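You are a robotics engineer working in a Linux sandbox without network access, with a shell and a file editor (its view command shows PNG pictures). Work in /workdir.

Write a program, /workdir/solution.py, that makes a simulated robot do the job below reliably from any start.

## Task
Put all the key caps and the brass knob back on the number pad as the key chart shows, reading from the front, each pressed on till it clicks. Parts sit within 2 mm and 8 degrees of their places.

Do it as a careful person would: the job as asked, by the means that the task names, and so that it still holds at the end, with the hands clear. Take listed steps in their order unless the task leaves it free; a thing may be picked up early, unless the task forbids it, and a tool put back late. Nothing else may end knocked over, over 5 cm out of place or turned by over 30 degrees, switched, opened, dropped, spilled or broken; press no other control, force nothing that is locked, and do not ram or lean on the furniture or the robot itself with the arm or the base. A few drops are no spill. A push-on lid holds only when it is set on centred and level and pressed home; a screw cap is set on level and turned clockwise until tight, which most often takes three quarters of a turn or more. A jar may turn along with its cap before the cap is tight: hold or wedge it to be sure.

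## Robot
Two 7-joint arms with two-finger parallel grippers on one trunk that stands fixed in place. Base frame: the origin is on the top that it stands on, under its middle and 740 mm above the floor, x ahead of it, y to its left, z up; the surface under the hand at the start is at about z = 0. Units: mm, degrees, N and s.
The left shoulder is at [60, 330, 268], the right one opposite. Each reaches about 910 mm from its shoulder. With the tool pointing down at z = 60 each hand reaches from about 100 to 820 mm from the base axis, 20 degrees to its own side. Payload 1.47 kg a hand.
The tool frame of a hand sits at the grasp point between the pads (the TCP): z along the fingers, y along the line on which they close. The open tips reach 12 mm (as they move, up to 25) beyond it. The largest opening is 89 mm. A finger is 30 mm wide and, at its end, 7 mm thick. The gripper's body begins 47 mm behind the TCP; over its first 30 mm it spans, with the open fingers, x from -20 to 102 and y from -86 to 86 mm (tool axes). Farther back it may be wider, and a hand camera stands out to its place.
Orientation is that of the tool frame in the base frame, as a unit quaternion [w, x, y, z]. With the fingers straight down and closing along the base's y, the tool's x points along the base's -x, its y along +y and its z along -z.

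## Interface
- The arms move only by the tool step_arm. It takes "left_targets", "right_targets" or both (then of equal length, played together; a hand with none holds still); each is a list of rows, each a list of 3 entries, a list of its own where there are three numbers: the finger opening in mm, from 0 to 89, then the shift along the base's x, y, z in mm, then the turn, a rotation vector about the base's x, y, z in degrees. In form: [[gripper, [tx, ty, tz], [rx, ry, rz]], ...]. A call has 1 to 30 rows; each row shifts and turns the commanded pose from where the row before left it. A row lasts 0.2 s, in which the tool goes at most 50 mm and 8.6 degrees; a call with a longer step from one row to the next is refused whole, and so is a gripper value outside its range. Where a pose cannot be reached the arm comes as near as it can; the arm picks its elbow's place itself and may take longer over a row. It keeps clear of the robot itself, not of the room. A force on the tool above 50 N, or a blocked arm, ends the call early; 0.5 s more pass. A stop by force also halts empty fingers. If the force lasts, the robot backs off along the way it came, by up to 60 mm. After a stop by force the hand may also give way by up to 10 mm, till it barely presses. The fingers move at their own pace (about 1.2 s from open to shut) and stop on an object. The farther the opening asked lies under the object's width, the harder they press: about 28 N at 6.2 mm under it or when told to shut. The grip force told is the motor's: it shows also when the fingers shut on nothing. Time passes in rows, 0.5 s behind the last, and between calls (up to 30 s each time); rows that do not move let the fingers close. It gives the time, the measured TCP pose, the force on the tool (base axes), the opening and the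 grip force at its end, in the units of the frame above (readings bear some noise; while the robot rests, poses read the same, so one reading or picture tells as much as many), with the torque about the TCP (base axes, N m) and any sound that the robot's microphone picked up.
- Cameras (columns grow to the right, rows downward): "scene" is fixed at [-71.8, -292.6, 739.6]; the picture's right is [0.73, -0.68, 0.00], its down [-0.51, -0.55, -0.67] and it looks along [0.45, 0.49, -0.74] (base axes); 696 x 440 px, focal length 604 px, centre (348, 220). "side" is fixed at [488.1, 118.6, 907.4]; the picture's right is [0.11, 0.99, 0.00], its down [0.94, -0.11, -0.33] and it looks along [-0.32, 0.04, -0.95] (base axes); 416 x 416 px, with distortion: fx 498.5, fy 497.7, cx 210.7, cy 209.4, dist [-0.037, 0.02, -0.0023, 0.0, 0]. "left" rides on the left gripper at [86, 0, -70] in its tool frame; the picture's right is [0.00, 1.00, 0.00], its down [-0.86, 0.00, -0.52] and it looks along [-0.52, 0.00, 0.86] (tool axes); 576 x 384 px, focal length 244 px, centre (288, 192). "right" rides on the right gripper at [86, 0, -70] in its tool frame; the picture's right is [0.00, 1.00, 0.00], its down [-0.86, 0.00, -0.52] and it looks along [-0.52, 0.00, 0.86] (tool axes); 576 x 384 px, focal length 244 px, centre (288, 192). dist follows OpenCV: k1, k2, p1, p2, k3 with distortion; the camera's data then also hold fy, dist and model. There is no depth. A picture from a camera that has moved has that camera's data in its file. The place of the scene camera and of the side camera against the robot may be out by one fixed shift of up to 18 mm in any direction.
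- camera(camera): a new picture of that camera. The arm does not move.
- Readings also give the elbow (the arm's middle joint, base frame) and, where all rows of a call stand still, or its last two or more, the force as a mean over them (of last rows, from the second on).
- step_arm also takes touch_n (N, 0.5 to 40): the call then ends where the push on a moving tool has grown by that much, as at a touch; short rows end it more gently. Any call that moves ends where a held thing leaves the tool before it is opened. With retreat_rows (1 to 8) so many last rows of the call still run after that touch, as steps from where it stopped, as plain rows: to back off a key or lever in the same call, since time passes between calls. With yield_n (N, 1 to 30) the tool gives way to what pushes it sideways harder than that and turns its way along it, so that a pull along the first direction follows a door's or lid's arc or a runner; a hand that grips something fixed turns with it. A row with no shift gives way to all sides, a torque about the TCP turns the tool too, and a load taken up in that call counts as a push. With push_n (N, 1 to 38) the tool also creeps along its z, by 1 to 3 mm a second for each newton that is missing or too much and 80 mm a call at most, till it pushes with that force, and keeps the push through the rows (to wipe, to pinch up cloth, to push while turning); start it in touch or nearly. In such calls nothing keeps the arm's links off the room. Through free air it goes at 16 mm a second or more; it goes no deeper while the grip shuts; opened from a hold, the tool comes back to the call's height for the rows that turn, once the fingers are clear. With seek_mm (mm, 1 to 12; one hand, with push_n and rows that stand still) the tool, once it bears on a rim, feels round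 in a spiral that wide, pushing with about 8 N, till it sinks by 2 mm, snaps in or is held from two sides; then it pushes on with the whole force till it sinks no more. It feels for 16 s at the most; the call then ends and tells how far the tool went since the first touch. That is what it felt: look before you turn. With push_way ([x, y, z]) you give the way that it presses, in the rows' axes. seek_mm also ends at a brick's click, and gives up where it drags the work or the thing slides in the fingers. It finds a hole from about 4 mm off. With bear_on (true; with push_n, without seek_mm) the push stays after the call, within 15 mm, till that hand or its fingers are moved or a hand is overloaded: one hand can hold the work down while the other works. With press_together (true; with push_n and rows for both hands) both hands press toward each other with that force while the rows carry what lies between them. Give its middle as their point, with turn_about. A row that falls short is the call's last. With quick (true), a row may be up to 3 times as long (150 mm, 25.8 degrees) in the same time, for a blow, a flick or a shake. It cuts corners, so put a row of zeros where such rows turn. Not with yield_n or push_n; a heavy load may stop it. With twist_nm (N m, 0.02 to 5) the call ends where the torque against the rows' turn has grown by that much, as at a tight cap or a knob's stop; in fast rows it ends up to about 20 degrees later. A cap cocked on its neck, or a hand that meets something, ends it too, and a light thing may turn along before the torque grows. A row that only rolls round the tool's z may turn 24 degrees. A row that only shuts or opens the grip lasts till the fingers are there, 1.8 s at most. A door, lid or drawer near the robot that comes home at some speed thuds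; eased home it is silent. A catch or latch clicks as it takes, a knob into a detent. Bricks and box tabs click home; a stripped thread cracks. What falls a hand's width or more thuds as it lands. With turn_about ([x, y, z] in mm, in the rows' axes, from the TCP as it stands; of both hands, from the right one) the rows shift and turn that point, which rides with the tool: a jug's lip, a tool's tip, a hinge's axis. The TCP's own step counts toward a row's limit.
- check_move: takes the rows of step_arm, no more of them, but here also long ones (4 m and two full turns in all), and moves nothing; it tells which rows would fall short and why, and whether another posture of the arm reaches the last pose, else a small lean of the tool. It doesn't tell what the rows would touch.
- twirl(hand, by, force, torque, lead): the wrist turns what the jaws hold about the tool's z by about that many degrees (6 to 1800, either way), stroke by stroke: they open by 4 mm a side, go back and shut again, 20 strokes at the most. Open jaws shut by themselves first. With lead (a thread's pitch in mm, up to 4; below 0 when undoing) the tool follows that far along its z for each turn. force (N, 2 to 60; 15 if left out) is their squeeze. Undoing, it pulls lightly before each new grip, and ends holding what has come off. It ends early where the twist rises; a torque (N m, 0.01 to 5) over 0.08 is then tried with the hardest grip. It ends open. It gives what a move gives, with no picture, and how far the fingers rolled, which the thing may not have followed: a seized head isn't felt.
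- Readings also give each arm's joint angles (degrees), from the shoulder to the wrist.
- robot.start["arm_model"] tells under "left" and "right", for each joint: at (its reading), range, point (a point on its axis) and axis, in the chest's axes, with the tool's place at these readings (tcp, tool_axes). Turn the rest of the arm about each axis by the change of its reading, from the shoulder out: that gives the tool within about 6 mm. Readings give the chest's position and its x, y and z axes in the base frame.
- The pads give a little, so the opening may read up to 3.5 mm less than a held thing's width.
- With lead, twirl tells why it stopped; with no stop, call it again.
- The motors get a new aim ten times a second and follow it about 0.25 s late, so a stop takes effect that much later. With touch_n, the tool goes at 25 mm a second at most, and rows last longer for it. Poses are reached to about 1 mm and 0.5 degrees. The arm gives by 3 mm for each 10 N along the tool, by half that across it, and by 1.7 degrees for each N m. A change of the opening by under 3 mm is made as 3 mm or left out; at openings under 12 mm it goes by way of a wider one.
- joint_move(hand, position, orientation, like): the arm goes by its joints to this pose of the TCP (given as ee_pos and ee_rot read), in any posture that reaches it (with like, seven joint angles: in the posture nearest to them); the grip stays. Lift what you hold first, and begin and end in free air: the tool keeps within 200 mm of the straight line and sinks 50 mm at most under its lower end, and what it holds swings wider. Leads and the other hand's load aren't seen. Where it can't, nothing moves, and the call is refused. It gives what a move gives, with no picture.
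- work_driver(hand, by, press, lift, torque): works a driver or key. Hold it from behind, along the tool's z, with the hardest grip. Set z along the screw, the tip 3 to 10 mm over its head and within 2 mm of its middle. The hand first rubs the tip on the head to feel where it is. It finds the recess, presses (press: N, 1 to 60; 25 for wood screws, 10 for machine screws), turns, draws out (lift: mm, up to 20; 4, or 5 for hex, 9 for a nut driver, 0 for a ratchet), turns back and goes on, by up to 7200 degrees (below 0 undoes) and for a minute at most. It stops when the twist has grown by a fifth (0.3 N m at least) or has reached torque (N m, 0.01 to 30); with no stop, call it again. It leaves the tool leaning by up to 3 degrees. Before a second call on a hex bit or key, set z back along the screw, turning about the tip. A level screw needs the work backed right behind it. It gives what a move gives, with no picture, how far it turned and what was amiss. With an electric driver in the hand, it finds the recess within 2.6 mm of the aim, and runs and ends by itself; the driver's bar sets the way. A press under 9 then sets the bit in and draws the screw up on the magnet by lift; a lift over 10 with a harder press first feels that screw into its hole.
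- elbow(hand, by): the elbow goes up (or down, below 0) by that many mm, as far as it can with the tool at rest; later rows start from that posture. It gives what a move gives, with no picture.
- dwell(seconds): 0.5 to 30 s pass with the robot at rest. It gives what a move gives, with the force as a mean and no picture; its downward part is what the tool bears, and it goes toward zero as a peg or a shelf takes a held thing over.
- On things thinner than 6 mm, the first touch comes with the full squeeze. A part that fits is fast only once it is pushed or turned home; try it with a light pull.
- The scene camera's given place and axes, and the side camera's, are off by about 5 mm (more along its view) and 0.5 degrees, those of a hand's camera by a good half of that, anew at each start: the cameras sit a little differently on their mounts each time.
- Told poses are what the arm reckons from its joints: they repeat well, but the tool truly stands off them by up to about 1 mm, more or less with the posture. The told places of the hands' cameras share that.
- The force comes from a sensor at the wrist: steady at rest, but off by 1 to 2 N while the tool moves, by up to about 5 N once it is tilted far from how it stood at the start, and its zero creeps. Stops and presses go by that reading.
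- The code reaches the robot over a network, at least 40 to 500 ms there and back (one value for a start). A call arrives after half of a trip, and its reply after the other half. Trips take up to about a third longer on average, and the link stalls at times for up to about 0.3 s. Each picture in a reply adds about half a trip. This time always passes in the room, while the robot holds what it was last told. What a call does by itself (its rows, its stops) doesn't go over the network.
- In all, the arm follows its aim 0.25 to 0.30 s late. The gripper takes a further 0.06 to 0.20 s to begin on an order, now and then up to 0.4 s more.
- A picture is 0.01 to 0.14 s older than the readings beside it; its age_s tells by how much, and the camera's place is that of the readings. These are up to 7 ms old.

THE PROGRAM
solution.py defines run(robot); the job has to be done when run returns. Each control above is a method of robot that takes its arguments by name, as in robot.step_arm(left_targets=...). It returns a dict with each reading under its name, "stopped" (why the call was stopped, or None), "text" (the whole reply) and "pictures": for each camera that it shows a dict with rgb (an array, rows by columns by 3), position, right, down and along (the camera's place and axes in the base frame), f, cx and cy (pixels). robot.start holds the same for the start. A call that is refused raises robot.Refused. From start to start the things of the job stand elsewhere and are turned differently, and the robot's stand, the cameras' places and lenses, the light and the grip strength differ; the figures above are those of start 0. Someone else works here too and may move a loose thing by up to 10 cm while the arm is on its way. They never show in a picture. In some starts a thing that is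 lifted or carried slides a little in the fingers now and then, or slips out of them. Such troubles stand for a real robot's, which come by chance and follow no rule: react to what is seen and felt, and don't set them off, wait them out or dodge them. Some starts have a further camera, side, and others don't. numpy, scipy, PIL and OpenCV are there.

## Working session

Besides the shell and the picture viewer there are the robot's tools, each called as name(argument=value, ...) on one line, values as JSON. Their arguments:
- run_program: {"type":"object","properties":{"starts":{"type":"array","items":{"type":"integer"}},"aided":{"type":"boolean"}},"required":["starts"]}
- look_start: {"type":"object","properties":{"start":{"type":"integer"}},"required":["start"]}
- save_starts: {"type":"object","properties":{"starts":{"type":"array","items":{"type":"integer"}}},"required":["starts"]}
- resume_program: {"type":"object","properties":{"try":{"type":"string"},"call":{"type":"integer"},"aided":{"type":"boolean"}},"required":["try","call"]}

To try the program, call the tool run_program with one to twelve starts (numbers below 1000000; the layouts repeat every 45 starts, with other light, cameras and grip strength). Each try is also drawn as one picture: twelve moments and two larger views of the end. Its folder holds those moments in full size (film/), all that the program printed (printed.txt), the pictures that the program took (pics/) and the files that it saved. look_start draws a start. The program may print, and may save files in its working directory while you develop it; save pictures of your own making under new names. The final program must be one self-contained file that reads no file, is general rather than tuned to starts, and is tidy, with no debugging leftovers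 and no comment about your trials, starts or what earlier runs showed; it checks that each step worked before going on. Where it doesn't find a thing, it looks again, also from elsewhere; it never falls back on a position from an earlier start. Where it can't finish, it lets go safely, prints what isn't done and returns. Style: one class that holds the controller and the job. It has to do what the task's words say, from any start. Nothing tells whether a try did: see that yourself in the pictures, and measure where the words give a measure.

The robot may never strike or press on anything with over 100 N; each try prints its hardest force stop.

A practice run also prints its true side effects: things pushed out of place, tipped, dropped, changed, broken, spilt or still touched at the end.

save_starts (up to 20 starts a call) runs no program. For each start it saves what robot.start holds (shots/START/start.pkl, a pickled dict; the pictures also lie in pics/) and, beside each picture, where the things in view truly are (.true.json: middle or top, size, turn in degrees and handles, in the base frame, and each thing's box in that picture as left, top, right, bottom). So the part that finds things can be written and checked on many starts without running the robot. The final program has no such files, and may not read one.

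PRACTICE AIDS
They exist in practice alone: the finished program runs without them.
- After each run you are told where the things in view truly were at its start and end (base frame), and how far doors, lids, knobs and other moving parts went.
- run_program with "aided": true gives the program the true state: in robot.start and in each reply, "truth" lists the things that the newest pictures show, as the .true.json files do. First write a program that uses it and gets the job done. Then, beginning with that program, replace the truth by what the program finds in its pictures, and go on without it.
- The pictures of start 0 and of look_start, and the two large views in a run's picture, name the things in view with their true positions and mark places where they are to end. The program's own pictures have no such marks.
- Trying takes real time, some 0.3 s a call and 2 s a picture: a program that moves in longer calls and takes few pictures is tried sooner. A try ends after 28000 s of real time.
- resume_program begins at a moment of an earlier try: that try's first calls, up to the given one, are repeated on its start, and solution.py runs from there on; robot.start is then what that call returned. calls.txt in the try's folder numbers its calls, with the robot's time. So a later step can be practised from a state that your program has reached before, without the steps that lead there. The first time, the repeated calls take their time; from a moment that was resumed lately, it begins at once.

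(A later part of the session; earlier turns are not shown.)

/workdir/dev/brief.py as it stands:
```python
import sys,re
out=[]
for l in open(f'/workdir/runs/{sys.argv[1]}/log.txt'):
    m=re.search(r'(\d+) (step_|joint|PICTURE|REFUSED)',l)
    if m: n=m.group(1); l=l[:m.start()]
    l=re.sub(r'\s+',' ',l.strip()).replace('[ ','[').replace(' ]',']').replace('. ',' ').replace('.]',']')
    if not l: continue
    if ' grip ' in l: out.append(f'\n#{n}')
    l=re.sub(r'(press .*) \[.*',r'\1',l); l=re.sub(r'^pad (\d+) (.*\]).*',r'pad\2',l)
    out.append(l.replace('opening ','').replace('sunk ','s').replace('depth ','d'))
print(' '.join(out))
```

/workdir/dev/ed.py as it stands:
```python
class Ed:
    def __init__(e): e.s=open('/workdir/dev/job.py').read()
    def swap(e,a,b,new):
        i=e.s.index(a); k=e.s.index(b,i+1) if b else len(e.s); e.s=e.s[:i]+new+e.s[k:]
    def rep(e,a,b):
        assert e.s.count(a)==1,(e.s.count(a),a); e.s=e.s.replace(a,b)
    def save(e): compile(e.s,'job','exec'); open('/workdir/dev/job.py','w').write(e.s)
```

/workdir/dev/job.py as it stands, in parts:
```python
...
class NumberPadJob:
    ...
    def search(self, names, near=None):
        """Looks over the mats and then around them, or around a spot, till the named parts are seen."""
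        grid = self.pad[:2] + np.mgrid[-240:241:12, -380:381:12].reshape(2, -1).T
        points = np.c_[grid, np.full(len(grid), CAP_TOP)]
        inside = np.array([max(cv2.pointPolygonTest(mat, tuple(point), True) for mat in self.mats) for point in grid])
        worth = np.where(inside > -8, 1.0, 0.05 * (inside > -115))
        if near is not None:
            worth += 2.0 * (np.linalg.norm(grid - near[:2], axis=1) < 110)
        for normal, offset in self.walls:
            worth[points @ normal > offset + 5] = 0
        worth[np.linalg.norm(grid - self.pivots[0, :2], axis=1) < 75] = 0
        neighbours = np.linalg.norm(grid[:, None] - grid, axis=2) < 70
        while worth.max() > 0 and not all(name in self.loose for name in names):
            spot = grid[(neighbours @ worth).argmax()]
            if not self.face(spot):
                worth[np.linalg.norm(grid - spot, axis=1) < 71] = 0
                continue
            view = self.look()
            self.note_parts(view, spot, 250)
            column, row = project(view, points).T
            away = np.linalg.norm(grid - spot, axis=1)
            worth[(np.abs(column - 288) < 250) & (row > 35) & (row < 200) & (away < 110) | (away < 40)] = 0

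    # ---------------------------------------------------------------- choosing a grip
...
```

```bash
cd /workdir/dev && python - <<'E'
s=open('harness.py').read()
s=s.replace("            s.n+=1\n","            s.n+=1\n            if s.n>1300 or s.last['t']>2000 or len(s.shots)>220: raise SystemExit('watchdog')\n".replace("SystemExit","RuntimeError"))
open('harness.py','w').write(s)
from ed import Ed
e=Ed()
e.rep("""            worth[(np.abs(column - 288) < 250) & (row > 35) & (row < 200) & (away < 110) | (away < 40)] = 0
""","""            shown = (np.abs(column - 288) < 250) & (row > 35) & (row < 200) & (away < 110)
            worth[shown if worth[shown & (away < 70)].any() else away < 71] = 0
""")
e.save()
E
cd /workdir; for r in 7 14 20 35; do echo == $r; python dev/brief.py 025_start$r | cut -c1-330; done
```

```text
== 7
calib [-1.57 -1.67 4.87 0.04 0.31 0.04 283.23 207.59 2.27] [0.24 0.14 0.04 0.14] 0.29 [17, 16, 17, 17, 17, 17, 17, 17] 
#40 lock grip None 4.0 lock: there is no room to take it 
#40 lock grip None 4.0 lock: there is no room to take it 
#40 divide grip [0 0 0 -88] 0.13 top 15.94 d2.62 15.1 [0.06 0.15 22.36] pad[0.17 0.13 0.4 0.06] held 0.96 [1.03 -0.07] tilt 2.4 15.1 s2.8 [0.4 0.3] sits divide 0.98 [0.5 -0.8] 0.0 press 5 0.6 0 8.5 press 8 1.5 1 15.1 
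#65 times grip [90 0 0 2] 0.11 top 16.04 d2.52 15.1 [0.11 -0.3 22.46] pad[-0.04 -0.54 0.06 -0.22] held 0.93 [0.66 -0.57] tilt 2.5 15.1 s1.63 [-0.1 -0.3] sits times 0.98 [0.2 -0.2] 0.2 press 5 1.33 1 8.6 
#89 minus grip [90 0 0 2] 0.26 top 15.74 d3.02 15.7 [0.13 -0.14 21.96] pad[0.52 -0.22 0.07 0.16] held 0.94 [0.33 -0.08] tilt 3.6 15.7 s1.14 [-0.3 0] held 0.96 [-0.32 0.31] tilt 1.6 15.7 sits minus 0.96 [-0.2 0.4] -4.2 press 5 1.24 1 9.2 
#114 four grip [180 0 0 92] 1.79 top 16.04 d2.52 15.1 [-0.23 0.11 22.46] pad[-0.06 0.41 -0.19 -0.09] held 0.95 [-0.24 0.17] tilt 1.7 15.1 s3.2 [0.3 -0.2] sits four 0.95 [0.3 -0.3] -0.3 press 5 1.1 1 10.3 
#139 five grip [90 0 0 2] 0.14 top 15.94 d2.62 15.1 [-0.27 -0.23 22.36] pad[0.12 -0.15 -0.27 0.11] held 0.89 [0.21 -0.21] tilt 3.9 15.1 s1.56 [0.5 -0.3] sits five 0.95 [-0 -0.2] -0.2 press 5 1.26 1 10.1 
#163 six grip [180 0 0 92] 0.21 top 16.04 d2.32 14.9 [0.19 0.5 22.66] pad[-0.14 0.04 -0.26 -0.13] held 0.95 [-1.07 0.56] tilt 2.0 14.9 s2.37 [-0.3 0.1] sits six 0.97 [0.5 0.1] 0.3 press 5 1.07 1 9.3 
#187 zero grip [180 0 0 92] 0.94 top 15.94 d2.52 15.1 [-0.23 -0.61 22.46] pad[0.16 0.05 -0.26 0.07] held 0.96 [0.02 -0.17] tilt 0.9 15.1 s3.27 [0.3 -0.3] sits zero 0.97 [-0.1 0.4] -0.2 press 5 0.97 1 9.5 
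#211 dot grip [180 0 0 92] 0.18 top 15.94 d2.32 15.1 [0.22 -0 22.66] pad[-0.28 0.35 -0.28 -0.17] held 0.95 [0.74 0.31] tilt 4.8 14.9 s2.96 [0.1 -0] sits dot 0.93 [0.4 0.2] -0.1 press 5 0.26 0 8.6 press 8 1.26 1 16.0 
#236 seven grip [90 0 0 2] 0.31 top 16.14 d2.32 14.9 [0.26 -0.19 22.66] pad[0.39 0.01 -0.56 0.08] held 0.9 [1.04 0.19] tilt 3.5 14.9 s1.02 [0.3 -0.4] held 0.94 [0.75 0.07] tilt 0.9 14.9 sits seven 0.95 [-0.2 -0.3] 0.1 press 5 0.82 1 9.9 
#261 eight grip [180 0 0 92] 0.41 top 15.94 d2.92 15.1 [-0.55 -0.47 22.06] pad[-0.01 -0.14 -0.52 0.04] held 0.94 [0.31 0.36] tilt 1.6 15.1 s0.94 [-0.2 -0.1] held 0.96 [0.99 0.26] tilt 1.3 15.1 sits eight 0.96 [-0.3 -0.7] 2.5 press 5 0.94 1 9.4 
#286 nine grip [0 0 0 -88] 1.12 top 16.04 d2.52 15.1 [0.43 0.19 22.46] pad[0.14 -0.62 -0.56 0.07] held 0.92 [-0.38 0.31] tilt -0.9 15.1 s1.12 [0.3 0.3] held 0.93 [0.05 0.32] tilt -0.0 15.1 sits nine 0.96 [0.1 0.8] -0.2 press 5 0.92 1 9.6 
#316 one grip [0 0 0 -88] 0.55 top 16.04 d2.82 15.1 [0.43 -0.24 22.16] pad[-0.13 0.11 -0.66 0.02] held 0.93 [0.49 0.27] tilt 5.0 15.1 s0.97 [0.3 0.7] held 0.93 [0.28 -0.06] tilt 3.0 15.1 sits one 0.95 [0.3 -0] -0.0 press 5 0.77 1 10.1 
#342 two grip [90 0 0 2] 0.6 top 15.94 d2.92 15.1 [0.37 0.23 22.06] pad[-0.02 0.09 -0.61 -0.01] held 0.89 [0.64 -0.04] tilt 3.8 15.1 s0.79 [-0.1 0] held 0.92 [0.34 -0.27] tilt 2.1 15.1 sits two 0.95 [-0 0.3] -1.3 press 5 0.79 1 10.6 
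#369 three grip [90 0 0 2] 0.23 top 16.04 d2.22 15.1 [0.53 0.31 22.76] pad[0.23 0.17 -0.44 -0] held 0.9 [0.33 0.03] tilt 3.0 15.1 s1.68 [-0.3 -0.3] sits three 0.95 [-0.4 -0.2] -0.6 press 5 0.98 1 10.3 
#394 plus grip None 4.0 plus: there is no room to take it 
#394 plus grip None 4.0 plus: there is no room to take it 
#394 enter grip [90 0 0 2] 0.08 top 15.94 d2.62 15.1 [0.36 0 22.36] pad[0.14 -0.07 -0.47 -0.02] held 0.87 [-0.35 0.06] tilt 3.7 15.1 s1.36 [-0.4 -0.2] held 0.85 [0.47 -0.43] tilt -0.3 15.1 sits enter 0.93 [-0.4 0] 0.6 press 5 0.96 1 9.4 
#420 lock grip None 4.0 
#420 lock grip [180 0 -10 92] 0.55 top 16.11 d4.1 16.7 [-1.45 0.33 21.06] 
#435 lock grip [180 0 0 92] 0.14 top 15.94 d2.72 15.1 [0.13 0.52 22.26] pad[-0.31 0.09 -0.92 0.03] held 0.93 [0.26 0.09] tilt 2.6 15.1 s1.14 [0.7 -0.5] held 0.93 [0.22 0.36] tilt 2.1 15.1 sits lock 0.97 [-0.6 -0.4] 0.3 press 5 0.84 1 8.4 
#460 plus grip None 4.0 
#460 plus grip [90 0 20 2] 2.03 top 15.54 d4.12 17.6 [1.63 0.16 21.22] 
#478 plus grip [90 0 0 2] 0.65 top 15.84 d2.22 15.1 [0.15 -0.23 22.76] pad[-0.05 -0.29 -0.7 0.03] held 0.91 [0.58 -0.1] tilt 1.5 14.9 s1.75 [0.5 -0] sits plus 0.98 [-0.3 0.1] -0.1 press 5 0.75 1 9.1 
#505 knob grip [330 0 0 2] 0.43 top 18.94 d8.34 19.7 [0.36 0.06 16.66] pad[0.08 0.1 -0.65 0.02] held 0.99 [0.98 0.07] tilt 0 19.7 s0.28 [0.2 -0.3] held 0.99 [0.92 0.27] tilt 0 19.7 s5.88 [-0.4 -0.2] sits knob 0.99 [-1 -0.1] 0 press 10 0.68 1 21.3
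== 14
calib [-0.32 -2.95 -0.31 0.26 0.1 0.15 236.18 456.55 7.01] [0.14 0.24 0.14 0.34] 0.37 [17, 16, 17, 17, 17, 17, 17, 17] 
#48 lock grip [180 0 0 97] 0.56 top 16.24 d2.32 15.2 [0.55 -0.44 22.66] pad[0.19 0.47 -0.23 0.02] held 0.92 [0.51 0.16] tilt 0.4 15.2 s2.43 [-0.4 0] sits lock 0.95 [0 0.7] -0.2 press 5 1.03 1 10.2 
#72 divide grip [180 0 0 97] 0.33 divide: nothing was felt below the fingers 
#78 divide grip [180 0 0 97] 0.25 divide: it does not lie as it was seen 
#82 times grip [180 0 0 97] 0.21 top 16.34 d2.12 14.8 [0.56 -0.15 22.86] pad[-0.13 0.32 -0.12 0.27] held 0.94 [1.15 0.38] tilt 1.0 14.8 s1.49 [0.5 -0.2] sits times 0.98 [0 -0.2] -0.6 press 5 0.99 1 7.0 
#106 minus grip [90 0 0 7] 0.14 top 16.24 d3.02 15.5 [0.43 -0.37 21.96] pad[0.31 0.2 -0.03 -0.2] held 0.88 [0.1 -0.12] tilt 2.2 15.5 s1.44 [-0.1 0.5] sits minus 0.98 [-0.2 -0] -0.3 press 5 1.14 1 10.2 
#130 four grip [180 0 0 97] 0.15 top 16.34 d2.92 15.2 [0.1 -0.01 22.06] pad[-0.16 0.37 -0.25 -0.06] held 0.95 [0.54 0.29] tilt 1.5 15.2 s0.93 [-0 -0.2] held 0.94 [0.65 0.23] tilt 2.8 15.2 s2.73 [-0.3 -0.4] sits four 0.95 [0.3 -0.2] 0.2 press 5 1.13 1 11.0 
#160 five grip [180 0 0 97] 1.56 top 16.14 d3.02 15.2 [0.33 0.35 21.96] pad[-0.15 -0.12 -0.32 -0.02] held 0.95 [0.68 0.25] tilt 1.6 15.2 s1.29 [-0.1 -0.2] held 0.95 [0.78 0.5] tilt 1.2 15.2 sits five 0.95 [0.4 -0.3] -0.1 press 5 0.99 1 10.8 
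#185 six grip [0 0 0 -83] 0.24 top 16.24 d2.22 15.2 [0.03 0.44 22.76] pad[0.23 0.02 0.4 0.08] held 0.9 [-0.45 -0.05] tilt -0.6 14.8 s2.95 [0.1 -0] sits six 0.94 [0.3 0.1] 0.1 press 5 1.35 1 10.7 
#209 zero grip [180 0 0 97] 0.24 top 16.04 d2.72 15.2 [0.7 0.18 22.26] pad[-0.16 -0.02 -0.08 -0.14] held 0.96 [0.82 -0.02] tilt -1.2 15.2 s3.11 [0.4 -0.4] sits zero 0.96 [0 -0.1] 0.3 press 5 1.31 1 11.7 
#233 dot grip [180 0 0 97] 0.32 top 16.14 d2.32 15.2 [0.55 -0.04 22.66] pad[-0.15 -0.01 -0.47 0.01] held 0.92 [0.37 0.38] tilt 0.1 15.2 s2.72 [0.1 -0.2] sits dot 0.92 [0.4 0.2] -1.0 press 5 1.02 1 11.0 
#257 seven grip [180 0 0 97] 0.26 top 15.94 d2.42 15.2 [-0.25 -0.13 22.56] pad[0.12 0.34 -0.44 -0.04] held 0.95 [-0.21 0.3] tilt -0.3 15.2 s1.33 [0.1 -0.4] held 0.94 [0.39 0.47] tilt 1.5 15.2 sits seven 0.95 [-0.1 -0.6] 0.1 press 5 0.93 1 10.3 
#282 eight grip [0 0 0 -83] 0.29 top 16.34 d2.02 14.8 [0.25 0.49 22.96] eight: the arm was stopped on its way 
#296 eight grip [180 -5 0 97] 0.76 top 16.04 d2.42 15.2 [-4.35 -0.33 22.57] pad[0.13 -0.06 -0.43 0.02] held 0.96 [0.75 0.52] tilt 1.3 15.2 s1.33 [0.4 -0.4] held 0.96 [0.8 0.43] tilt 0.5 15.2 sits eight 0.96 [0.1 -0.4] 0.2 press 5 0.83 1 9.6 
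#321 nine grip [180 0 0 97] 0.97 top 16.04 d2.52 15.2 [-0.25 -0.77 22.46] pad[0.45 -0.38 -0.63 0.01] held 0.95 [0.83 0.05] tilt 0.9 15.2 s1.33 [0.1 -0.2] held 0.96 [0.75 0.33] tilt 0.6 15.2 sits nine 0.95 [-0.5 -0] 0.3 press 5 0.83 1 10.5 
#351 one grip [180 0 0 97] 0.39 top 15.94 d2.52 15.5 [0.01 0.2 22.46] pad[-0.4 0.03 -0.73 0.01] held 0.95 [-0.01 0.46] tilt 0.2 15.5 s1.18 [-0.1 0.1] held 0.94 [0.14 0.59] tilt 2.2 15.2 sits one 0.94 [0 -0.6] -0.2 press 5 0.98 1 10.4 
#376 two grip [180 0 0 97] 0.23 top 16.04 d3.22 15.5 [0.85 -0.29 21.76] pad[0.27 0.17 -0.74 -0.01] held 0.96 [0.77 -0.03] tilt -0.3 15.5 s0.48 [-0.2 -0] held 0.95 [1.24 0.28] tilt 0.2 15.5 sits two 0.92 [-0.1 -0.4] 2.0 press 5 0.58 1 11.4 
#401 three grip [180 0 0 97] 0.19 top 16.04 d2.22 15.2 [-0.17 -0.25 22.76] pad[-0.32 -0.04 -0.84 0.03] held 0.94 [-0.32 0.59] tilt 1.8 15.2 s1.63 [0.2 -0.2] sits three 0.95 [0.3 -0.8] -0.8 press 5 0.73 1 11.6 
#425 plus grip [90 0 0 7] 1.07 top 15.94 d2.32 14.8 [0.31 -0.2 22.66] pad[0.61 0.26 -0.63 0] held 0.87 [0.46 -0.04] tilt 1.5 14.8 s1.44 [0.2 -0] sits plus 0.98 [-0.5 -0.2] -0.3 press 5 0.63 1 11.3 
#455 enter grip None 4.0 enter: there is no room to take it 
#455 enter grip None 4.0 enter: there is no room to take it 
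#455 divide grip [90 0 0 7] 0.13 top 16.24 d2.42 15.2 [0.19 -0.02 22.56] pad[0.18 0.01 -0.68 -0.01] held 0.91 [0.23 0.52] tilt 1.9 15.2 s0.91 [0.4 0.5] held 0.93 [-0.21 0.19] tilt 0.9 15.2 sits divide 0.98 [-0.5 -0] -0.2 press 5 0.71 1 10.5 
#481 enter grip None 4.0 
#481 enter grip [270 0 -20 187] 0.98 top 15.84 d4.42 17.5 [-1.73 0.1 20.89] 
#496 enter grip [90 0 0 7] 0.58 top 16.04 d3.12 15.5 [-0.02 0.6 21.86] pad[0.05 -0.29 -0.6 -0.07] held 0.74 [0.1 -0.06] tilt -0.3 15.5 s0.55 [-0.2 0] held 0.8 [0.52 0.22] tilt 2.0 15.5 sits enter 0.88 [-0.6 0.1] -0.3 press 5 0.85 1 11.2 
#521 knob grip [270 0 0 7] 0.7 top 19.14 d7.44 19.5 [0.24 -0.59 17.56] pad[0.1 0.01 -0.61 0] held 0.98 [0.72 -0.54] tilt 0 19.5 s0.85 [0.4 -0.1] held 0.99 [0.45 0.1] tilt 0 19.5 s0.05 [-0.4 0.3] held 0.99 [0.95 0.23] tilt 0 19.5 s-1.06 [-0 0.1] held 0.99 [0.53 -0.12] tilt 0 19.5 s-0.85 [0.7 0.3] held 0.99 [0.49 0.12] tilt 0 19.5
#575 knob grip [0 0 0 7] 0.24 top 19.04 d8.14 20.0 [0.41 0.36 16.86] pad[-0.27 -0.14 -0.71 0] held 0.99 [-0.34 0.6] tilt 0 20.0 s0.5 [-0.1 -0.1] held 0.99 [-0.57 0.14] tilt 0 20.0 s6.1 [-0.2 -0.2] sits knob 0.99 [-1.4 -0.5] 0 press 10 0.4 1 26.6
== 20
calib [-3.75 -2.07 -4.92 0.21 -0.28 -0.18 320.88 145.27 -3.9] [-0.16 0.14 0.04 0.14] 0.31 [17, 16, 17, 17, 17, 17, 17, 16] 
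#38 lock grip [180 0 0 86] 2.53 top 15.74 d2.62 15.6 [0.2 0.2 22.36] pad[0.32 0.33 0.02 0.02] held 0.9 [-0.39 -0.14] tilt -2.3 15.6 s3.76 [-0.1 -0] sits lock 0.92 [0 -0.4] -0.5 press 5 1.16 1 10.0 
#64 divide grip [0 0 0 -94] 0.24 top 15.84 d2.92 15.2 [-0.18 -0.07 22.06] pad[0.05 0.08 -0.52 0] held 0.96 [0.53 -0.03] tilt 2.1 15.2 s2.99 [0.2 -0.1] sits divide 0.97 [0.1 -0.6] -0.1 press 5 1.19 1 10.2 
#89 times grip [0 0 0 -94] 0.22 top 15.84 d2.02 14.7 [-0.4 -0.26 22.96] pad[0.27 -0.79 -0.16 -0.21] held 0.96 [-0.3 -0.01] tilt 1.9 14.7 s3.27 [0.2 0.1] sits times 0.97 [-0.3 -0] -0.1 press 5 1.07 1 10.0 
#113 minus grip [180 0 0 86] 0.5 top 15.94 d2.72 15.2 [0.09 -0.21 22.26] pad[0.14 0.09 -0.21 -0.05] held 0.95 [0.34 -0.4] tilt 2.2 15.2 s2.85 [-0.2 -0.5] sits minus 0.96 [-0.1 0.4] -0.5 press 5 1.35 1 9.5 
#138 four grip [90 0 0 -4] 1.75 top 15.94 d2.72 15.2 [0.06 -0.14 22.26] pad[-0.45 -0.1 0.11 0.07] held 0.96 [-0.19 0.08] tilt 0.8 15.2 s3.3 [0.2 -0.3] sits four 0.93 [0.1 -0.4] -0.3 press 5 1.2 1 8.8 
#163 five grip [0 0 0 -94] 0.2 five: it does not lie as it was seen 
#167 five grip [0 0 0 -94] 0.14 five: it does not lie as it was seen 
#171 six grip [0 0 0 -94] 0.25 top 16.04 d1.92 14.7 [0.1 0.05 23.06] pad[0.08 -0.32 -0.08 0.01] held 0.93 [0.19 0.28] tilt 0.9 14.7 s3.21 [0.2 0.1] sits six 0.95 [-0.1 0.3] -0.2 press 5 0.01 1 10.4 
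#195 zero grip [0 0 0 -94] 0.58 top 15.84 d2.22 15.2 [-0.21 -0.36 22.76] pad[-0.36 0.37 0.14 0.01] held 0.94 [0.27 -0.03] tilt 0.1 15.2 s3.32 [-0.1 0.2] sits zero 0.97 [0.3 -0.4] -0.3 press 5 1.32 1 9.9 
#219 dot grip [180 0 0 86] 0.17 top 15.94 d2.42 15.2 [0.25 -0.03 22.56] pad[0.23 -0.49 -0.02 -0] held 0.93 [0.2 0.12] tilt 1.1 15.2 s2.94 [-0.1 -0.2] sits dot 0.92 [0.3 -0] -0.6 press 5 1.24 1 9.0 
#243 seven grip [90 0 0 -4] 0.42 top 16.24 d2.92 15.2 [0.34 0.24 22.06] pad[0.29 0.03 -0.02 -0.08] held 0.93 [0.06 0.12] tilt -0.4 15.2 s1.14 [0.1 0.2] held 0.93 [0.31 0.09] tilt -0.0 15.2 sits seven 0.94 [0.1 0] 0.4 press 5 1.14 1 8.8 
#268 eight grip [0 0 0 -94] 0.57 top 16.04 d1.82 14.7 [0.26 -0.07 23.16] pad[-0.08 -0.05 -0.47 0.05] held 0.93 [0.68 -0.16] tilt 1.0 14.3 s1.32 [0.6 0.5] held 0.95 [0.25 -0] tilt 0.2 14.3 sits eight 0.95 [-1.4 0.5] -1.2 press 5 0.92 1 8.7 
#293 nine grip [0 0 0 -94] 0.82 top 15.84 d2.22 14.7 [0.4 -0.44 22.76] pad[-0.86 0.46 -0.83 0.15] held 0.93 [1.04 0.2] tilt -1.2 14.7 s1.03 [0.5 0.6] held 0.92 [0.71 0.17] tilt -0.8 14.7 sits nine 0.92 [-0.1 0.4] -1.2 press 5 0.93 1 9.0 
#320 one grip [0 0 0 -94] 0.36 top 15.94 d2.52 15.2 [-0.5 -0.52 22.46] pad[-0.26 -0.09 -0.77 0.05] held 0.92 [0.1 -0.25] tilt 1.5 15.2 s1.46 [0.7 0.2] sits one 0.94 [0.4 0.8] -0.1 press 5 0.96 1 9.9 
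#344 two grip [0 0 0 -94] 0.37 top 15.64 d2.42 15.2 [-0.55 0.49 22.56] pad[0.2 -0.12 -0.83 -0.08] held 0.91 [-0.81 0.08] tilt 0.2 15.2 s0.14 [0.3 0] held 0.93 [-0.69 0.2] tilt -0.1 15.2 sits two 0.94 [0 0.3] -0.3 press 5 0.93 1 9.0 
#370 three grip [0 0 0 -94] 0.34 top 16.04 d2.12 14.7 [-0.04 -0.03 22.86] pad[0.1 0.04 -0.95 0.05] held 0.9 [0.46 0.11] tilt 1.6 14.7 s0.57 [-0.4 -0] held 0.93 [0.25 -0.07] tilt 0.5 14.7 sits three 0.92 [0.1 0.4] -0.1 press 5 0.87 1 9.5 
#395 plus grip None 4.0 plus: there is no room to take it 
#395 plus grip None 4.0 plus: there is no room to take it 
#395 enter grip [90 0 0 -4] 0.66 top 15.94 d2.52 15.2 [0.46 0.55 22.46] pad[-0.17 -0.42 -0.09 -0.08] held 0.84 [-0.49 -0.27] tilt 2.4 15.2 s1.6 [0.1 -0.7] sits enter 0.88 [-0.4 0] -1.7 press 5 1.2 1 9.2 
#419 five grip [90 0 0 -4] 0.18 top 16.04 d2.92 15.6 [0.11 0.3 22.06] pad[-0.04 0.14 -0.27 -0.01] held 0.91 [-0.12 0.13] tilt -1.0 15.6 s-0.28 [-0 -0.4] held 0.93 [0.03 -0.09] tilt -0.6 15.6 sits five 0.93 [-0.1 -0.1] -0.5 press 5 1.12 1 9.4 
#445 plus grip None 4.0 
#445 plus grip [180 0 -20 86] 1.71 top 15.21 d3.57 36.1 [-1.45 0.01 21.14] 
#460 plus grip [90 0 0 -4] 0.26 top 15.94 d2.12 14.7 [0.21 -0.35 22.86] pad[-0.07 0.06 -0.34 0.01] held 0.93 [0.39 -0.08] tilt 0.3 14.7 s0.68 [-0.3 -0.6] held 0.95 [0.51 0.01] tilt -0.2 14.7 sits plus 0.94 [0.1 -0.2] -2.5 press 5 0.98 1 8.6 
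#485 knob grip [330 0 0 -4] 0.34 top 19.04 d7.74 20.0 [0.69 0.08 17.26] pad[-0.04 -0.23 -0.5 -0.01] held 0.99 [0.66 -0.29] tilt 0 20.0 s6.2 [0 -0.1] sits knob 0.99 [0.1 0.3] 0 press 10 0.8 1 17.4
== 35
calib [-0.47 -1.9 2.8 0.22 0.05 -0.01 322.24 195.06 -2.16] [0.14 0.24 0.34 0.34] 0.3 [17, 16, 17, 17, 17, 17, 17, 17] 
#57 lock grip None 4.0 lock: there is no room to take it 
#57 lock grip None 4.0 lock: there is no room to take it 
#57 divide grip [0 0 0 -92] 0.42 top 16.24 d2.22 14.7 [0.21 -0.2 22.76] pad[0.3 -0.29 -0.31 -0.12] held 0.96 [0.4 -0.04] tilt 0.9 14.7 s0.49 [-0.2 0.8] held 0.97 [0.79 0.05] tilt -1.1 14.7 s3.09 [0.7 0.3] sits divide 0.98 [0.1 1.5] -0.3 press 5 0.99 1 9.0 
#86 times grip [180 0 0 88] 1.18 top 16.34 d2.42 15.4 [0.43 -0.3 22.56] pad[-0.6 0.73 -0.25 0.09] held 0.96 [-0.3 0.25] tilt -1.0 15.4 s3.13 [0.3 -0.2] sits times 0.98 [-0.1 -1] -0.9 press 5 1.13 1 9.1 
#110 minus grip [180 0 0 88] 0.56 top 16.14 d2.52 14.7 [0.18 0.44 22.46] pad[0.13 -0.09 -0.42 -0.05] held 0.95 [0.74 0.13] tilt 2.3 14.7 s2.64 [0.3 -0.3] sits minus 0.98 [0.1 0.2] -0.2 press 5 0.94 1 8.9 
#134 four grip None 4.0 four: there is no room to take it 
#134 four grip None 4.0 four: there is no room to take it 
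#134 five grip [0 0 0 -92] 0.42 top 16.04 d2.12 14.7 [-0.68 0.22 22.86] pad[0.02 0.29 -0.56 0.17] held 0.92 [-0.15 -0.4] tilt 1.9 14.7 s2.67 [0.4 -0.3] sits five 0.96 [0.3 -0] -0.9 press 5 0.97 1 10.2 
#158 six grip [180 0 0 88] 0.97 top 16.14 d2.12 14.7 [0.53 0.03 22.86] pad[0.33 -0.3 -0.91 0.03] held 0.91 [1.33 0.14] tilt 1.8 14.7 s2.19 [0.2 -0.3] sits six 0.96 [0.3 0.3] 0.1 press 5 0.79 1 9.2 
#182 zero grip [180 0 0 88] 1.64 top 15.94 d1.92 15.4 [0.02 0.16 23.06] pad[0.09 1 -0.57 -0.18] held 0.94 [-0.44 0.06] tilt -0.0 14.7 s3.17 [0.2 0.2] sits zero 0.98 [-0.2 -0.5] 0.2 press 5 0.97 1 10.3 
#207 dot grip [180 0 0 88] 0.22 top 16.14 d2.82 15.7 [-0.16 -0.11 22.16] pad[-0.56 -0.43 -0.78 -0.04] held 0.93 [-0.72 0.28] tilt 8.4 15.7 dot: it has slid in the fingers 
#226 dot grip [180 0 0 88] 0.1 top 15.94 d2.12 14.7 [0.16 -0.08 22.86] pad[-0.06 0.12 -1.04 -0.01] held 0.92 [0.87 0.61] tilt 9.4 14.7 dot: it has slid in the fingers 
#245 seven grip [180 0 0 88] 0.26 top 15.84 d2.22 15.4 [0.87 0.16 22.76] pad[0.27 -0.53 -1.02 -0.04] held 0.94 [1.37 0.33] tilt 3.4 15.4 s1.64 [0 -0.1] sits seven 0.96 [0 0.2] -0.7 press 5 1.04 1 9.0 
#269 eight grip [90 0 0 -2] 0.46 top 15.94 d2.22 15.7 [-0.67 -0.09 22.76] pad[0.03 0.41 -0.79 0.15] held 0.92 [-0.67 -0.33] tilt 3.7 15.7 s1.55 [-0 -0.7] sits eight 0.95 [-0.6 0.3] 1.4 press 5 0.85 1 9.5 
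#293 nine grip [0 0 0 -92] 1.81 top 16.24 d2.82 15.4 [-0.16 0.1 22.16] pad[0.76 0.12 -0.72 -0.04] held 0.92 [-0.03 0.11] tilt 0.6 15.4 s0.79 [0 0.5] held 0.92 [0.4 -0.09] tilt 0.3 15.4 sits nine 0.96 [0 0.2] -0.6 press 5 0.79 1 9.6 
#319 one grip [0 0 0 -92] 0.52 top 15.94 d2.32 15.4 [-0.13 0.29 22.66] pad[0.17 -0.62 -0.77 -0.16] held 0.92 [-0.01 0.34] tilt 3.3 15.4 s1.37 [0.1 0.1] held 0.92 [-0.06 0.16] tilt 2.7 15.4 sits one 0.94 [-0.2 0.4] 0.1 press 5 0.97 1 10.6 
#344 two grip [0 0 0 -92] 0.69 top 15.94 d2.32 15.4 [-0.5 -0.07 22.66] pad[0.09 -0.24 -0.81 0.04] held 0.93 [-0.29 0.19] tilt 1.8 15.4 s1.35 [0.3 0.2] held 0.93 [0.32 0.28] tilt 0.5 15.4 sits two 0.95 [0.1 0.5] -0.6 press 5 0.95 1 9.5 
#369 three grip [0 0 0 -92] 0.51 top 16.14 d2.42 15.4 [0.74 -0.29 22.56] pad[-0.15 -0.01 -1.03 -0.03] held 0.93 [1.56 -0.04] tilt 4.7 15.4 s1.24 [0 0.4] held 0.93 [1.03 -0.08] tilt 1.6 15.4 sits three 0.95 [1.1 -0.7] -1.2 press 5 0.54 1 10.5 
#394 plus grip None 4.0 plus: there is no room to take it 
#394 plus grip None 4.0 plus: there is no room to take it 
#394 enter grip [90 0 0 -2] 0.65 enter: it is no longer where it was seen 
#400 enter grip [90 0 0 -2] 0.09 enter: it is no longer where it was seen 
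#404 lock grip None 4.0 
#404 lock grip [180 0 -10 88] 0.65 top 16.21 d4.0 16.6 [-0.36 0.03 20.98] 
#419 lock grip [180 0 0 88] 0.17 top 15.94 d2.52 15.4 [0.27 0.14 22.46] pad[-0.54 -0.47 -0.8 0.21] held 0.91 [0.4 0.37] tilt 1.6 15.4 s1.35 [0.2 -0.3] held 0.91 [0.66 0.35] tilt 1.4 15.4 sits lock 0.97 [0.4 -0.5] -0.0 press 5 0.95 1 8.5 
#444 four grip None 4.0 
#444 four grip [270 0 -10 178] 0.87 top 16.01 d3.9 16.6 [-0.21 -0.23 21.05] 
#459 four grip [0 0 0 -92] 0.21 top 15.94 d2.42 15.4 [-0.32 0.56 22.56] pad[0.6 0.12 -1.06 -0.33] held 0.93 [0.32 -0.16] tilt 2.2 15.4 s1.22 [0.4 -0.1] held 0.93 [-0.05 0.24] tilt 0.1 15.4 sits four 0.94 [-0.1 0.5] -0.9 press 5 0.72 1 10.2 
#484 dot grip [0 0 0 -92] 0.15 top 15.94 d2.32 14.7 [0.18 -0.07 22.66] pad[0.07 -0.35 -1.16 0.31] held 0.89 [0.54 0.06] tilt 5.4 14.7 s1.17 [0.3 0.4] held 0.91 [0.5 -0.24] tilt 4.0 14.7 sits dot 0.94 [0.2 0.7] -0.8 press 5 0.47 1 10.2 
#509 plus grip None 4.0 
#509 plus grip None inf plus: there is no room to take it 
#509 plus grip None 4.0 
#509 plus grip None inf plus: there is no room to take it 
#511 enter grip [90 0 0 -2] 0.12 enter: it is no longer where it was seen 
#517 enter grip [90 0 0 -2] 0.09 enter: it is no longer where it was seen 
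#521 plus grip None 4.0 
#521 plus grip None inf plus: there is no room to take it 
#523 enter grip [90 0 0 -2] 0.09 enter: it is no longer where it was seen 
#527 knob grip [330 0 0 -2] 0.32 top 18.84 d8.34 19.8 [0.32 0.38 16.66] pad[-0.22 -0.06 -1.59 -0.12] held 0.98 [1.32 0.16] tilt 0 19.8 s-1.24 [-0.2 0.2] held 0.99 [0.68 0.05] tilt 0 19.8 s2.46 [-0.3 0.4] sits knob 0.99 [-0.9 0.5] 0 press 10 0.36 1 20.3
```

```bash
cd /workdir; ls runs/025_start2 runs/025_start5; ls runs/025_start2/pics | head -30; head -c 1500 runs/025_start2/printed.txt; python dev/brief.py 025_start5 | cut -c1-330|head -30; grep -n PICTURE runs/025_start5/log.txt | sed -n 1,70p | awk '{printf "%s ", $0} END {print ""}' | cut -c1-2500
```

```text
runs/025_start2:
calls.txt
film
film.png
log.txt
pics
printed.txt
solution.py
start.pkl

runs/025_start5:
calls.txt
film
film.png
log.txt
pics
printed.txt
solution.py
start.pkl
000_left.json
000_left.png
000_right.json
000_right.png
000_scene.json
000_scene.png
000_side.json
000_side.png
008_left.json
008_left.png
010_left.json
010_left.png
013_left.json
013_left.png
019_left.json
019_left.png
022_left.json
022_left.png
028_left.json
028_left.png
030_left.json
030_left.png
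037_left.json
037_left.png
039_left.json
039_left.png
049_left.json
049_left.png
052_left.json
052_left.png
[34] calib [  0.27  -1.3    1.54   0.16  -0.12  -0.03 268.59 409.3    5.97] [0.14 0.54 0.24 0.34] 0.22 [17, 16, 17, 17, 17, 17, 17, 17]
calib [0.01 0.45 1.27 0.03 -0.11 0.01 303.81 182.71 4.11] [0.14 0.34 0.24 0.24] 0.26 [17, 16, 17, 17, 17, 17, 17, 17] 
#41 lock grip None 4.0 lock: there is no room to take it 
#41 lock grip None 4.0 lock: there is no room to take it 
#41 divide grip [0 0 0 -86] 0.23 top 16.24 d3.82 16.0 [0.27 -0.38 21.16] pad[-0.06 -0.04 0.07 -0.01] held 0.95 [0.5 -0.34] tilt 0.9 16.0 s3.24 [-0.1 0.3] sits divide 0.97 [0.3 -0.2] -0.4 press 5 1.03 1 9.0 
#65 times grip [0 0 0 -86] 0.56 times: nothing was felt below the fingers 
#71 times grip [0 0 0 -86] 0.53 times: it does not lie as it was seen 
#75 minus grip [0 0 0 -86] 0.39 top 16.04 d2.42 15.1 [-0.01 -0.58 22.56] pad[0.07 -0.52 0.15 -0.1] held 0.95 [0.08 -0.23] tilt 0.6 15.1 s2.97 [0.6 -0.5] sits minus 0.98 [-0.2 0.4] 0.6 press 5 1.17 1 8.2 
#99 four grip [0 0 0 -86] 1.66 top 15.94 d2.22 15.1 [0.23 0.26 22.76] four: the arm was stopped (stopped in row 3 (left hand): the held thing left the tool; the commanded pose is now the measured one) 
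#111 four grip [0 0 0 -86] 1.49 four: nothing was felt below the fingers 
#117 five grip [90 0 0 4] 0.29 top 16.34 d2.32 14.7 [0.3 -0.27 22.66] five: the arm was stopped on its way
4:4 PICTURE 0 find_pad  6:6 PICTURE 1 calibrate  8:8 PICTURE 2 calibrate  13:13 PICTURE 3 calibrate  15:15 PICTURE 4 calibrate  20:20 PICTURE 5 calibrate  22:22 PICTURE 6 calibrate  27:27 PICTURE 7 calibrate  29:29 PICTURE 8 calibrate  36:35 PICTURE 9 search  38:37 PICTURE 10 search  40:39 PICTURE 11 search  42:41 PICTURE 12 search  50:44 PICTURE 13 pick divide 61:54 PICTURE 14 set_on divide 71:61 PICTURE 15 set_on divide 81:68 PICTURE 16 pick times 89:74 PICTURE 17 pick times 95:78 PICTURE 18 pick minus 106:88 PICTURE 19 set_on minus 116:95 PICTURE 20 set_on minus 126:102 PICTURE 21 pick four 137:111 PICTURE 22 search  141:114 PICTURE 23 pick four 149:120 PICTURE 24 pick five 161:130 PICTURE 25 search  163:132 PICTURE 26 search  165:134 PICTURE 27 search  167:136 PICTURE 28 search  169:138 PICTURE 29 search  171:140 PICTURE 30 search  173:142 PICTURE 31 search  175:144 PICTURE 32 search  177:146 PICTURE 33 search  179:148 PICTURE 34 search  181:150 PICTURE 35 search  183:152 PICTURE 36 search  185:154 PICTURE 37 search  187:156 PICTURE 38 search  189:158 PICTURE 39 search  191:160 PICTURE 40 search  193:162 PICTURE 41 search  195:164 PICTURE 42 search  197:166 PICTURE 43 search  199:168 PICTURE 44 search  201:170 PICTURE 45 search  203:172 PICTURE 46 search  205:174 PICTURE 47 search  207:176 PICTURE 48 search  209:178 PICTURE 49 search  211:180 PICTURE 50 search  213:182 PICTURE 51 search  215:184 PICTURE 52 search  217:186 PICTURE 53 search  219:188 PICTURE 54 search  221:190 PICTURE 55 search  223:192 PICTURE 56 search  225:194 PICTURE 57 search  227:196 PICTURE 58 search  229:198 PICTURE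 59 search  231:200 PICTURE 60 search  233:202 PICTURE 61 search  235:204 PICTURE 62 search  237:206 PICTURE 63 search  239:208 PICTURE 64 search  241:210 PICTURE 65 search  243:212 PICTURE 66 search  245:214 PICTURE 67 search  247:216 PICTURE 68 search  249:218 PICTURE 69 search  
```

```bash
cd /workdir; for r in 2 5; do ls runs/025_start$r/pics | grep png | sort -n | awk 'NR>60' | sed 's/.png//' | while read f; do echo runs/025_start$r/pics/$f.png runs/025_start$r/pics/$f.json; done | xargs rm -f 2>&1 | head -2; ls runs/025_start$r/pics | grep png | sort -n | tr '\n' ' ' | sed 's/_left.png//g'; echo; done; cat runs/025_start2/pics/049_left.json; sed -n 120,165p runs/025_start5/log.txt | cut -c1-250; cat dev/mont.py dev/truth.py
```

```text
000 000_right.png 000_scene.png 000_side.png 008 010 013 019 022 028 030 037 039 049 052 055 058 060 063 066 069 071 074 077 079 082 084 087 089 092 094 097 099 102 104 106 109 111 113 115 118 120 122 124 127 129 131 133 136 138 140 142 145 147 149 151 154 156 158 160 
000 000_right.png 000_scene.png 000_side.png 005 008 010 016 019 025 028 035 037 045 048 050 053 057 069 078 086 094 098 110 118 126 137 140 147 159 161 163 166 168 170 173 175 177 180 182 184 187 189 191 193 195 198 200 202 204 206 208 211 213 215 217 219 221 224 226 
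{"position": [173.6, 651.6, 174.5], "right": [1.0, -0.0012, 0.0009], "down": [-0.0014, -0.8537, 0.5208], "along": [0.0001, -0.5208, -0.8537], "f": 244.0, "cx": 288.0, "cy": 192.0, "age_s": 0.039}98 step_ t 175.5 [344.3, 156.4, 61.5] F [-0.3, 0.4, 8.2] op 0.0 22.3 q [  84   32  -67  129 -136  -46  -99]  cl [117  88  38  31] ['heard: snap']
   press 5 1.17 1 8.2
99 step_ t 176.7 [343.9, 156.4, 106.1] F [0.1, 0.1, -0.3] op 0.0 21.5 q [  91   30  -76  126 -141  -52  -94]  cl [139  84  33  76] 
four grip [  0.   0.   0. -86.] 1.66
100 joint t 179.4 [195.1, 320.8, 106.3] F [0.2, 0.0, 0.1] op 0.0 21.5 q [ 137   32 -148  164 -157  -45  -98] 4 cl [71  4 16 76] 
101 step_ t 180.4 [194.9, 320.8, 86.2] F [0.1, -0.2, 0.0] op 0.0 21.0 q [ 132   29 -144  166 -154  -41 -102]  cl [68  4 14 56] 
102 PICTURE 21 pick four
103 step_ t 183.3 [194.9, 320.4, 44.5] F [0.0, -0.1, 0.0] op 0.0 21.4 q [ 128   18 -138  167 -153  -28 -102]  cl [69  4 13 14] 
104 step_ t 185.8 [194.7, 320.2, 40.2] F [0.2, -0.1, 0.4] op 0.0 22.4 q [ 127   17 -137  168 -153  -27 -102]  cl [69  3 13 10] ['stopped in row 9 (left hand): touch']
105 step_ t 186.8 [194.8, 320.1, 44.7] F [0.0, -0.1, -0.2] op 0.0 21.6 q [ 128   18 -138  168 -153  -28 -102]  cl [68  3 13 14] 
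106 step_ t 188.3 [194.9, 320.1, 44.6] F [0.2, -0.1, -0.4] op 24.8 0.0 q [ 128   18 -138  167 -153  -28 -102]  cl [68  4 13 15] 
107 step_ t 190.4 [194.7, 320.8, 39.0] F [1.6, -0.7, 0.6] op 24.8 0.1 q [ 126   16 -135  167 -153  -27 -101]  cl [69  4 13  9] 
108 step_ t 192.3 [194.5, 320.6, 38.7] F [0.2, -0.1, -0.4] op 15.1 21.0 q [ 126   16 -135  167 -153  -27 -101]  cl [69  3 13  8] 
   top 15.94 depth 2.22 opening 15.1 [ 0.23  0.26 22.76]
109 step_ t 194.0 [194.7, 320.9, 105.5] F [0.0, 0.1, -0.3] op 2.3 0.1 q [ 132   33 -146  165 -154  -46 -103]  cl [67  3 15 75] ['stopped in row 3 (left hand): the held thing left the tool']
four: the arm was stopped (stopped in row 3 (left hand): the held thing left the tool; the commanded pose is now the measured one)
110 joint t 195.8 [239.6, 297.9, 105.2] F [0.0, -0.3, -0.2] op 6.7 0.1 q [ 120   29 -128  157 -147  -46  -79] 3 cl [93 31 23 75] 
111 PICTURE 22 search 
four grip [  0.   0.   0. -86.] 1.49
112 joint t 199.4 [193.0, 320.2, 106.7] F [0.1, -0.1, -0.3] op 6.7 0.0 q [ 137   32 -148  164 -157  -46  -94] 4 cl [72  5 16 76] 
113 step_ t 200.9 [192.7, 320.2, 86.1] F [0.2, -0.1, -0.2] op 0.0 22.9 q [ 133   29 -145  166 -154  -41  -97]  cl [67  6 14 56] 
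114 PICTURE 23 pick four
115 step_ t 203.8 [192.2, 319.7, 44.1] F [0.2, 0.1, 0.0] op 0.0 22.3 q [ 129   19 -139  168 -153  -28  -98]  cl [68  4 12 14] 
116 step_ t 208.2 [192.7, 319.7, 42.8] F [0.0, -0.1, 0.1] op 0.0 22.7 q [ 129   18 -138  168 -153  -28  -98]  cl [68  4 12 12] 
four: nothing was felt below the fingers
117 step_ t 209.5 [192.3, 319.4, 114.2] F [0.2, 0.1, -0.4] op 0.0 22.4 q [ 134   35 -148  164 -155  -49  -98]  cl [68  4 16 84] 
five grip [90.  0.  0.  4.] 0.29
118 joint t 212.4 [269.5, 38.4, 105.9] F [0.2, 0.0, -0.2] op 0.0 22.8 q [ 106   31  -68  120 -142  -53 -122] 2 cl [175  47  32  75] 
119 step_ t 213.3 [270.1, 38.9, 86.3] F [0.3, -0.1, 0.0] op 0.0 22.8 q [ 104   33  -65  121 -140  -51 -124]  cl [177  42  34  56] 
120 PICTURE 24 pick five
121 step_ t 216.3 [269.8, 39.3, 44.3] F [0.2, 0.0, 0.0] op 0.0 22.7 q [  98   35  -59  123 -135  -45 -128]  cl [175  35  39  14] 
122 step_ t 218.8 [269.7, 39.1, 40.6] F [0.3, -0.2, 0.2] op 0.0 22.3 q [  98   36  -58  123 -135  -45 -128]  cl [172  35  39  10] ['stopped in row 9 (left hand): touch']
123 step_ t 219.7 [269.8, 39.2, 44.8] F [0.1, -0.3, -0.2] op 0.0 22.6 q [  98   35  -59  123 -136  -45 -128]  cl [174  35  38  15] 
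124 step_ t 221.4 [269.9, 39.2, 44.8] F [0.2, 0.0, -0.2] op 24.8 0.0 q [  98   35  -59  123 -135  -45 -127]  cl [174  35  39  15] 
125 step_ t 223.3 [269.7, 38.8, 39.0] F [0.2, -0.2, -0.2] op 24.8 0.2 q [  98   36  -58  123 -135  -45 -128]  cl [172  34  39   9] 
126 step_ t 225.1 [269.8, 38.8, 39.0] F [0.2, -0.1, -0.1] op 14.7 20.7 q [  98   36  -58  123 -135  -45 -128]  cl [172  34  39   9] 
   top 16.34 depth 2.32 opening 14.7 [ 0.3  -0.27 22.66]
127 step_ t 226.4 [270.2, 39.0, 105.8] F [0.2, -0.2, -0.6] op 14.7 20.7 q [ 105   30  -66  119 -144  -52 -120]  cl [173  52  30  76] 
128 joint t 229.3 [335.8, 167.7, 105.1] F [0.1, -0.2, -0.1] op 2.1 0.1 q [  94   30  -80  129 -140  -51  -22] 11 cl [155  82  34  75] ['stopped (left hand): the held thing left the tool']
five: the arm was stopped on its way
129 joint t 232.1 [299.6, 49.8, 105.0] F [0.0, -0.1, -0.2] op 7.1 0.0 q [ 100   34  -68  118 -140  -55   56] 0 cl [192  43  34  75] 
130 PICTURE 25 search 
131 joint t 236.4 [340.5, 106.2, 105.3] F [0.0, 0.0, -0.2] op 7.1 0.2 q [  92   34  -71  120 -139  -54   88] 0 cl [147  64  35  75] 
132 PICTURE 26 search 
133 joint t 241.9 [239.4, 337.1, 105.5] F [0.3, -0.2, -0.2] op 7.1 0.0 q [ 108   31 -128  158 -146  -47   -3] 4 cl [44 38 22 75] 
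134 PICTURE 27 search 
import pickle,sys,numpy as np,cv2
def mont(ids,cam,out,cols=3,sc=1.0):
    ims=[]
    for i in ids:
        s=pickle.load(open(f'shots/{i}/start.pkl','rb'))
        if cam not in s['pictures']: continue
        im=s['pictures'][cam]['rgb'][:,:,::-1].copy()
        cv2.putText(im,str(i),(5,25),0,0.9,(0,255,255),2)
        ims.append(im)
    h=max(i.shape[0] for i in ims);w=max(i.shape[1] for i in ims)
    rows=(len(ims)+cols-1)//cols
    M=np.zeros((rows*h,cols*w,3),np.uint8)
    for k,im in enumerate(ims):
        M[k//cols*h:k//cols*h+im.shape[0],k%cols*w:k%cols*w+im.shape[1]]=im
    cv2.imwrite(out,cv2.resize(M,None,fx=sc,fy=sc,interpolation=cv2.INTER_AREA))
if __name__=='__main__':
    mont(range(0,9),'scene','dev/m0.png')
    mont(range(9,20),'scene','dev/m1.png')
import json,glob,pickle,numpy as np
def truth(i):
    T={}
    for f in glob.glob(f'/workdir/shots/{i}/pics/*.true.json'):
        for t in json.load(open(f))['things']:
            T[t['name']]=t
    return T
if __name__=='__main__':
    names={}
    for i in range(48):
        T=truth(i)
        s=pickle.load(open(f'/workdir/shots/{i}/start.pkl','rb'))
        for n,t in T.items(): names.setdefault(n,[]).append((i,t))
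        def c(n):
            return [int(v) for v in T[n]['centre'][:2]]+[int(T[n]['yaw'])] if n in T else None
        print(i,len(T),'side' in s['pictures'],'L',np.round(s['left_ee_pos']).astype(int),'R',np.round(s['right_ee_pos']).astype(int),'knob',c('brass knob'),'nine',c('nine key cap'),'plus',c('plus key cap'),'8',c('eight key cap'))
    for n,l in names.items():
        print(n,len(l),l[0][1]['size'],l[0][1].get('foot_top_z'),set(t['tilt'] for _,t in l), sorted(int(t['yaw']) for _,t in l) if 'cap' in n else '')
```

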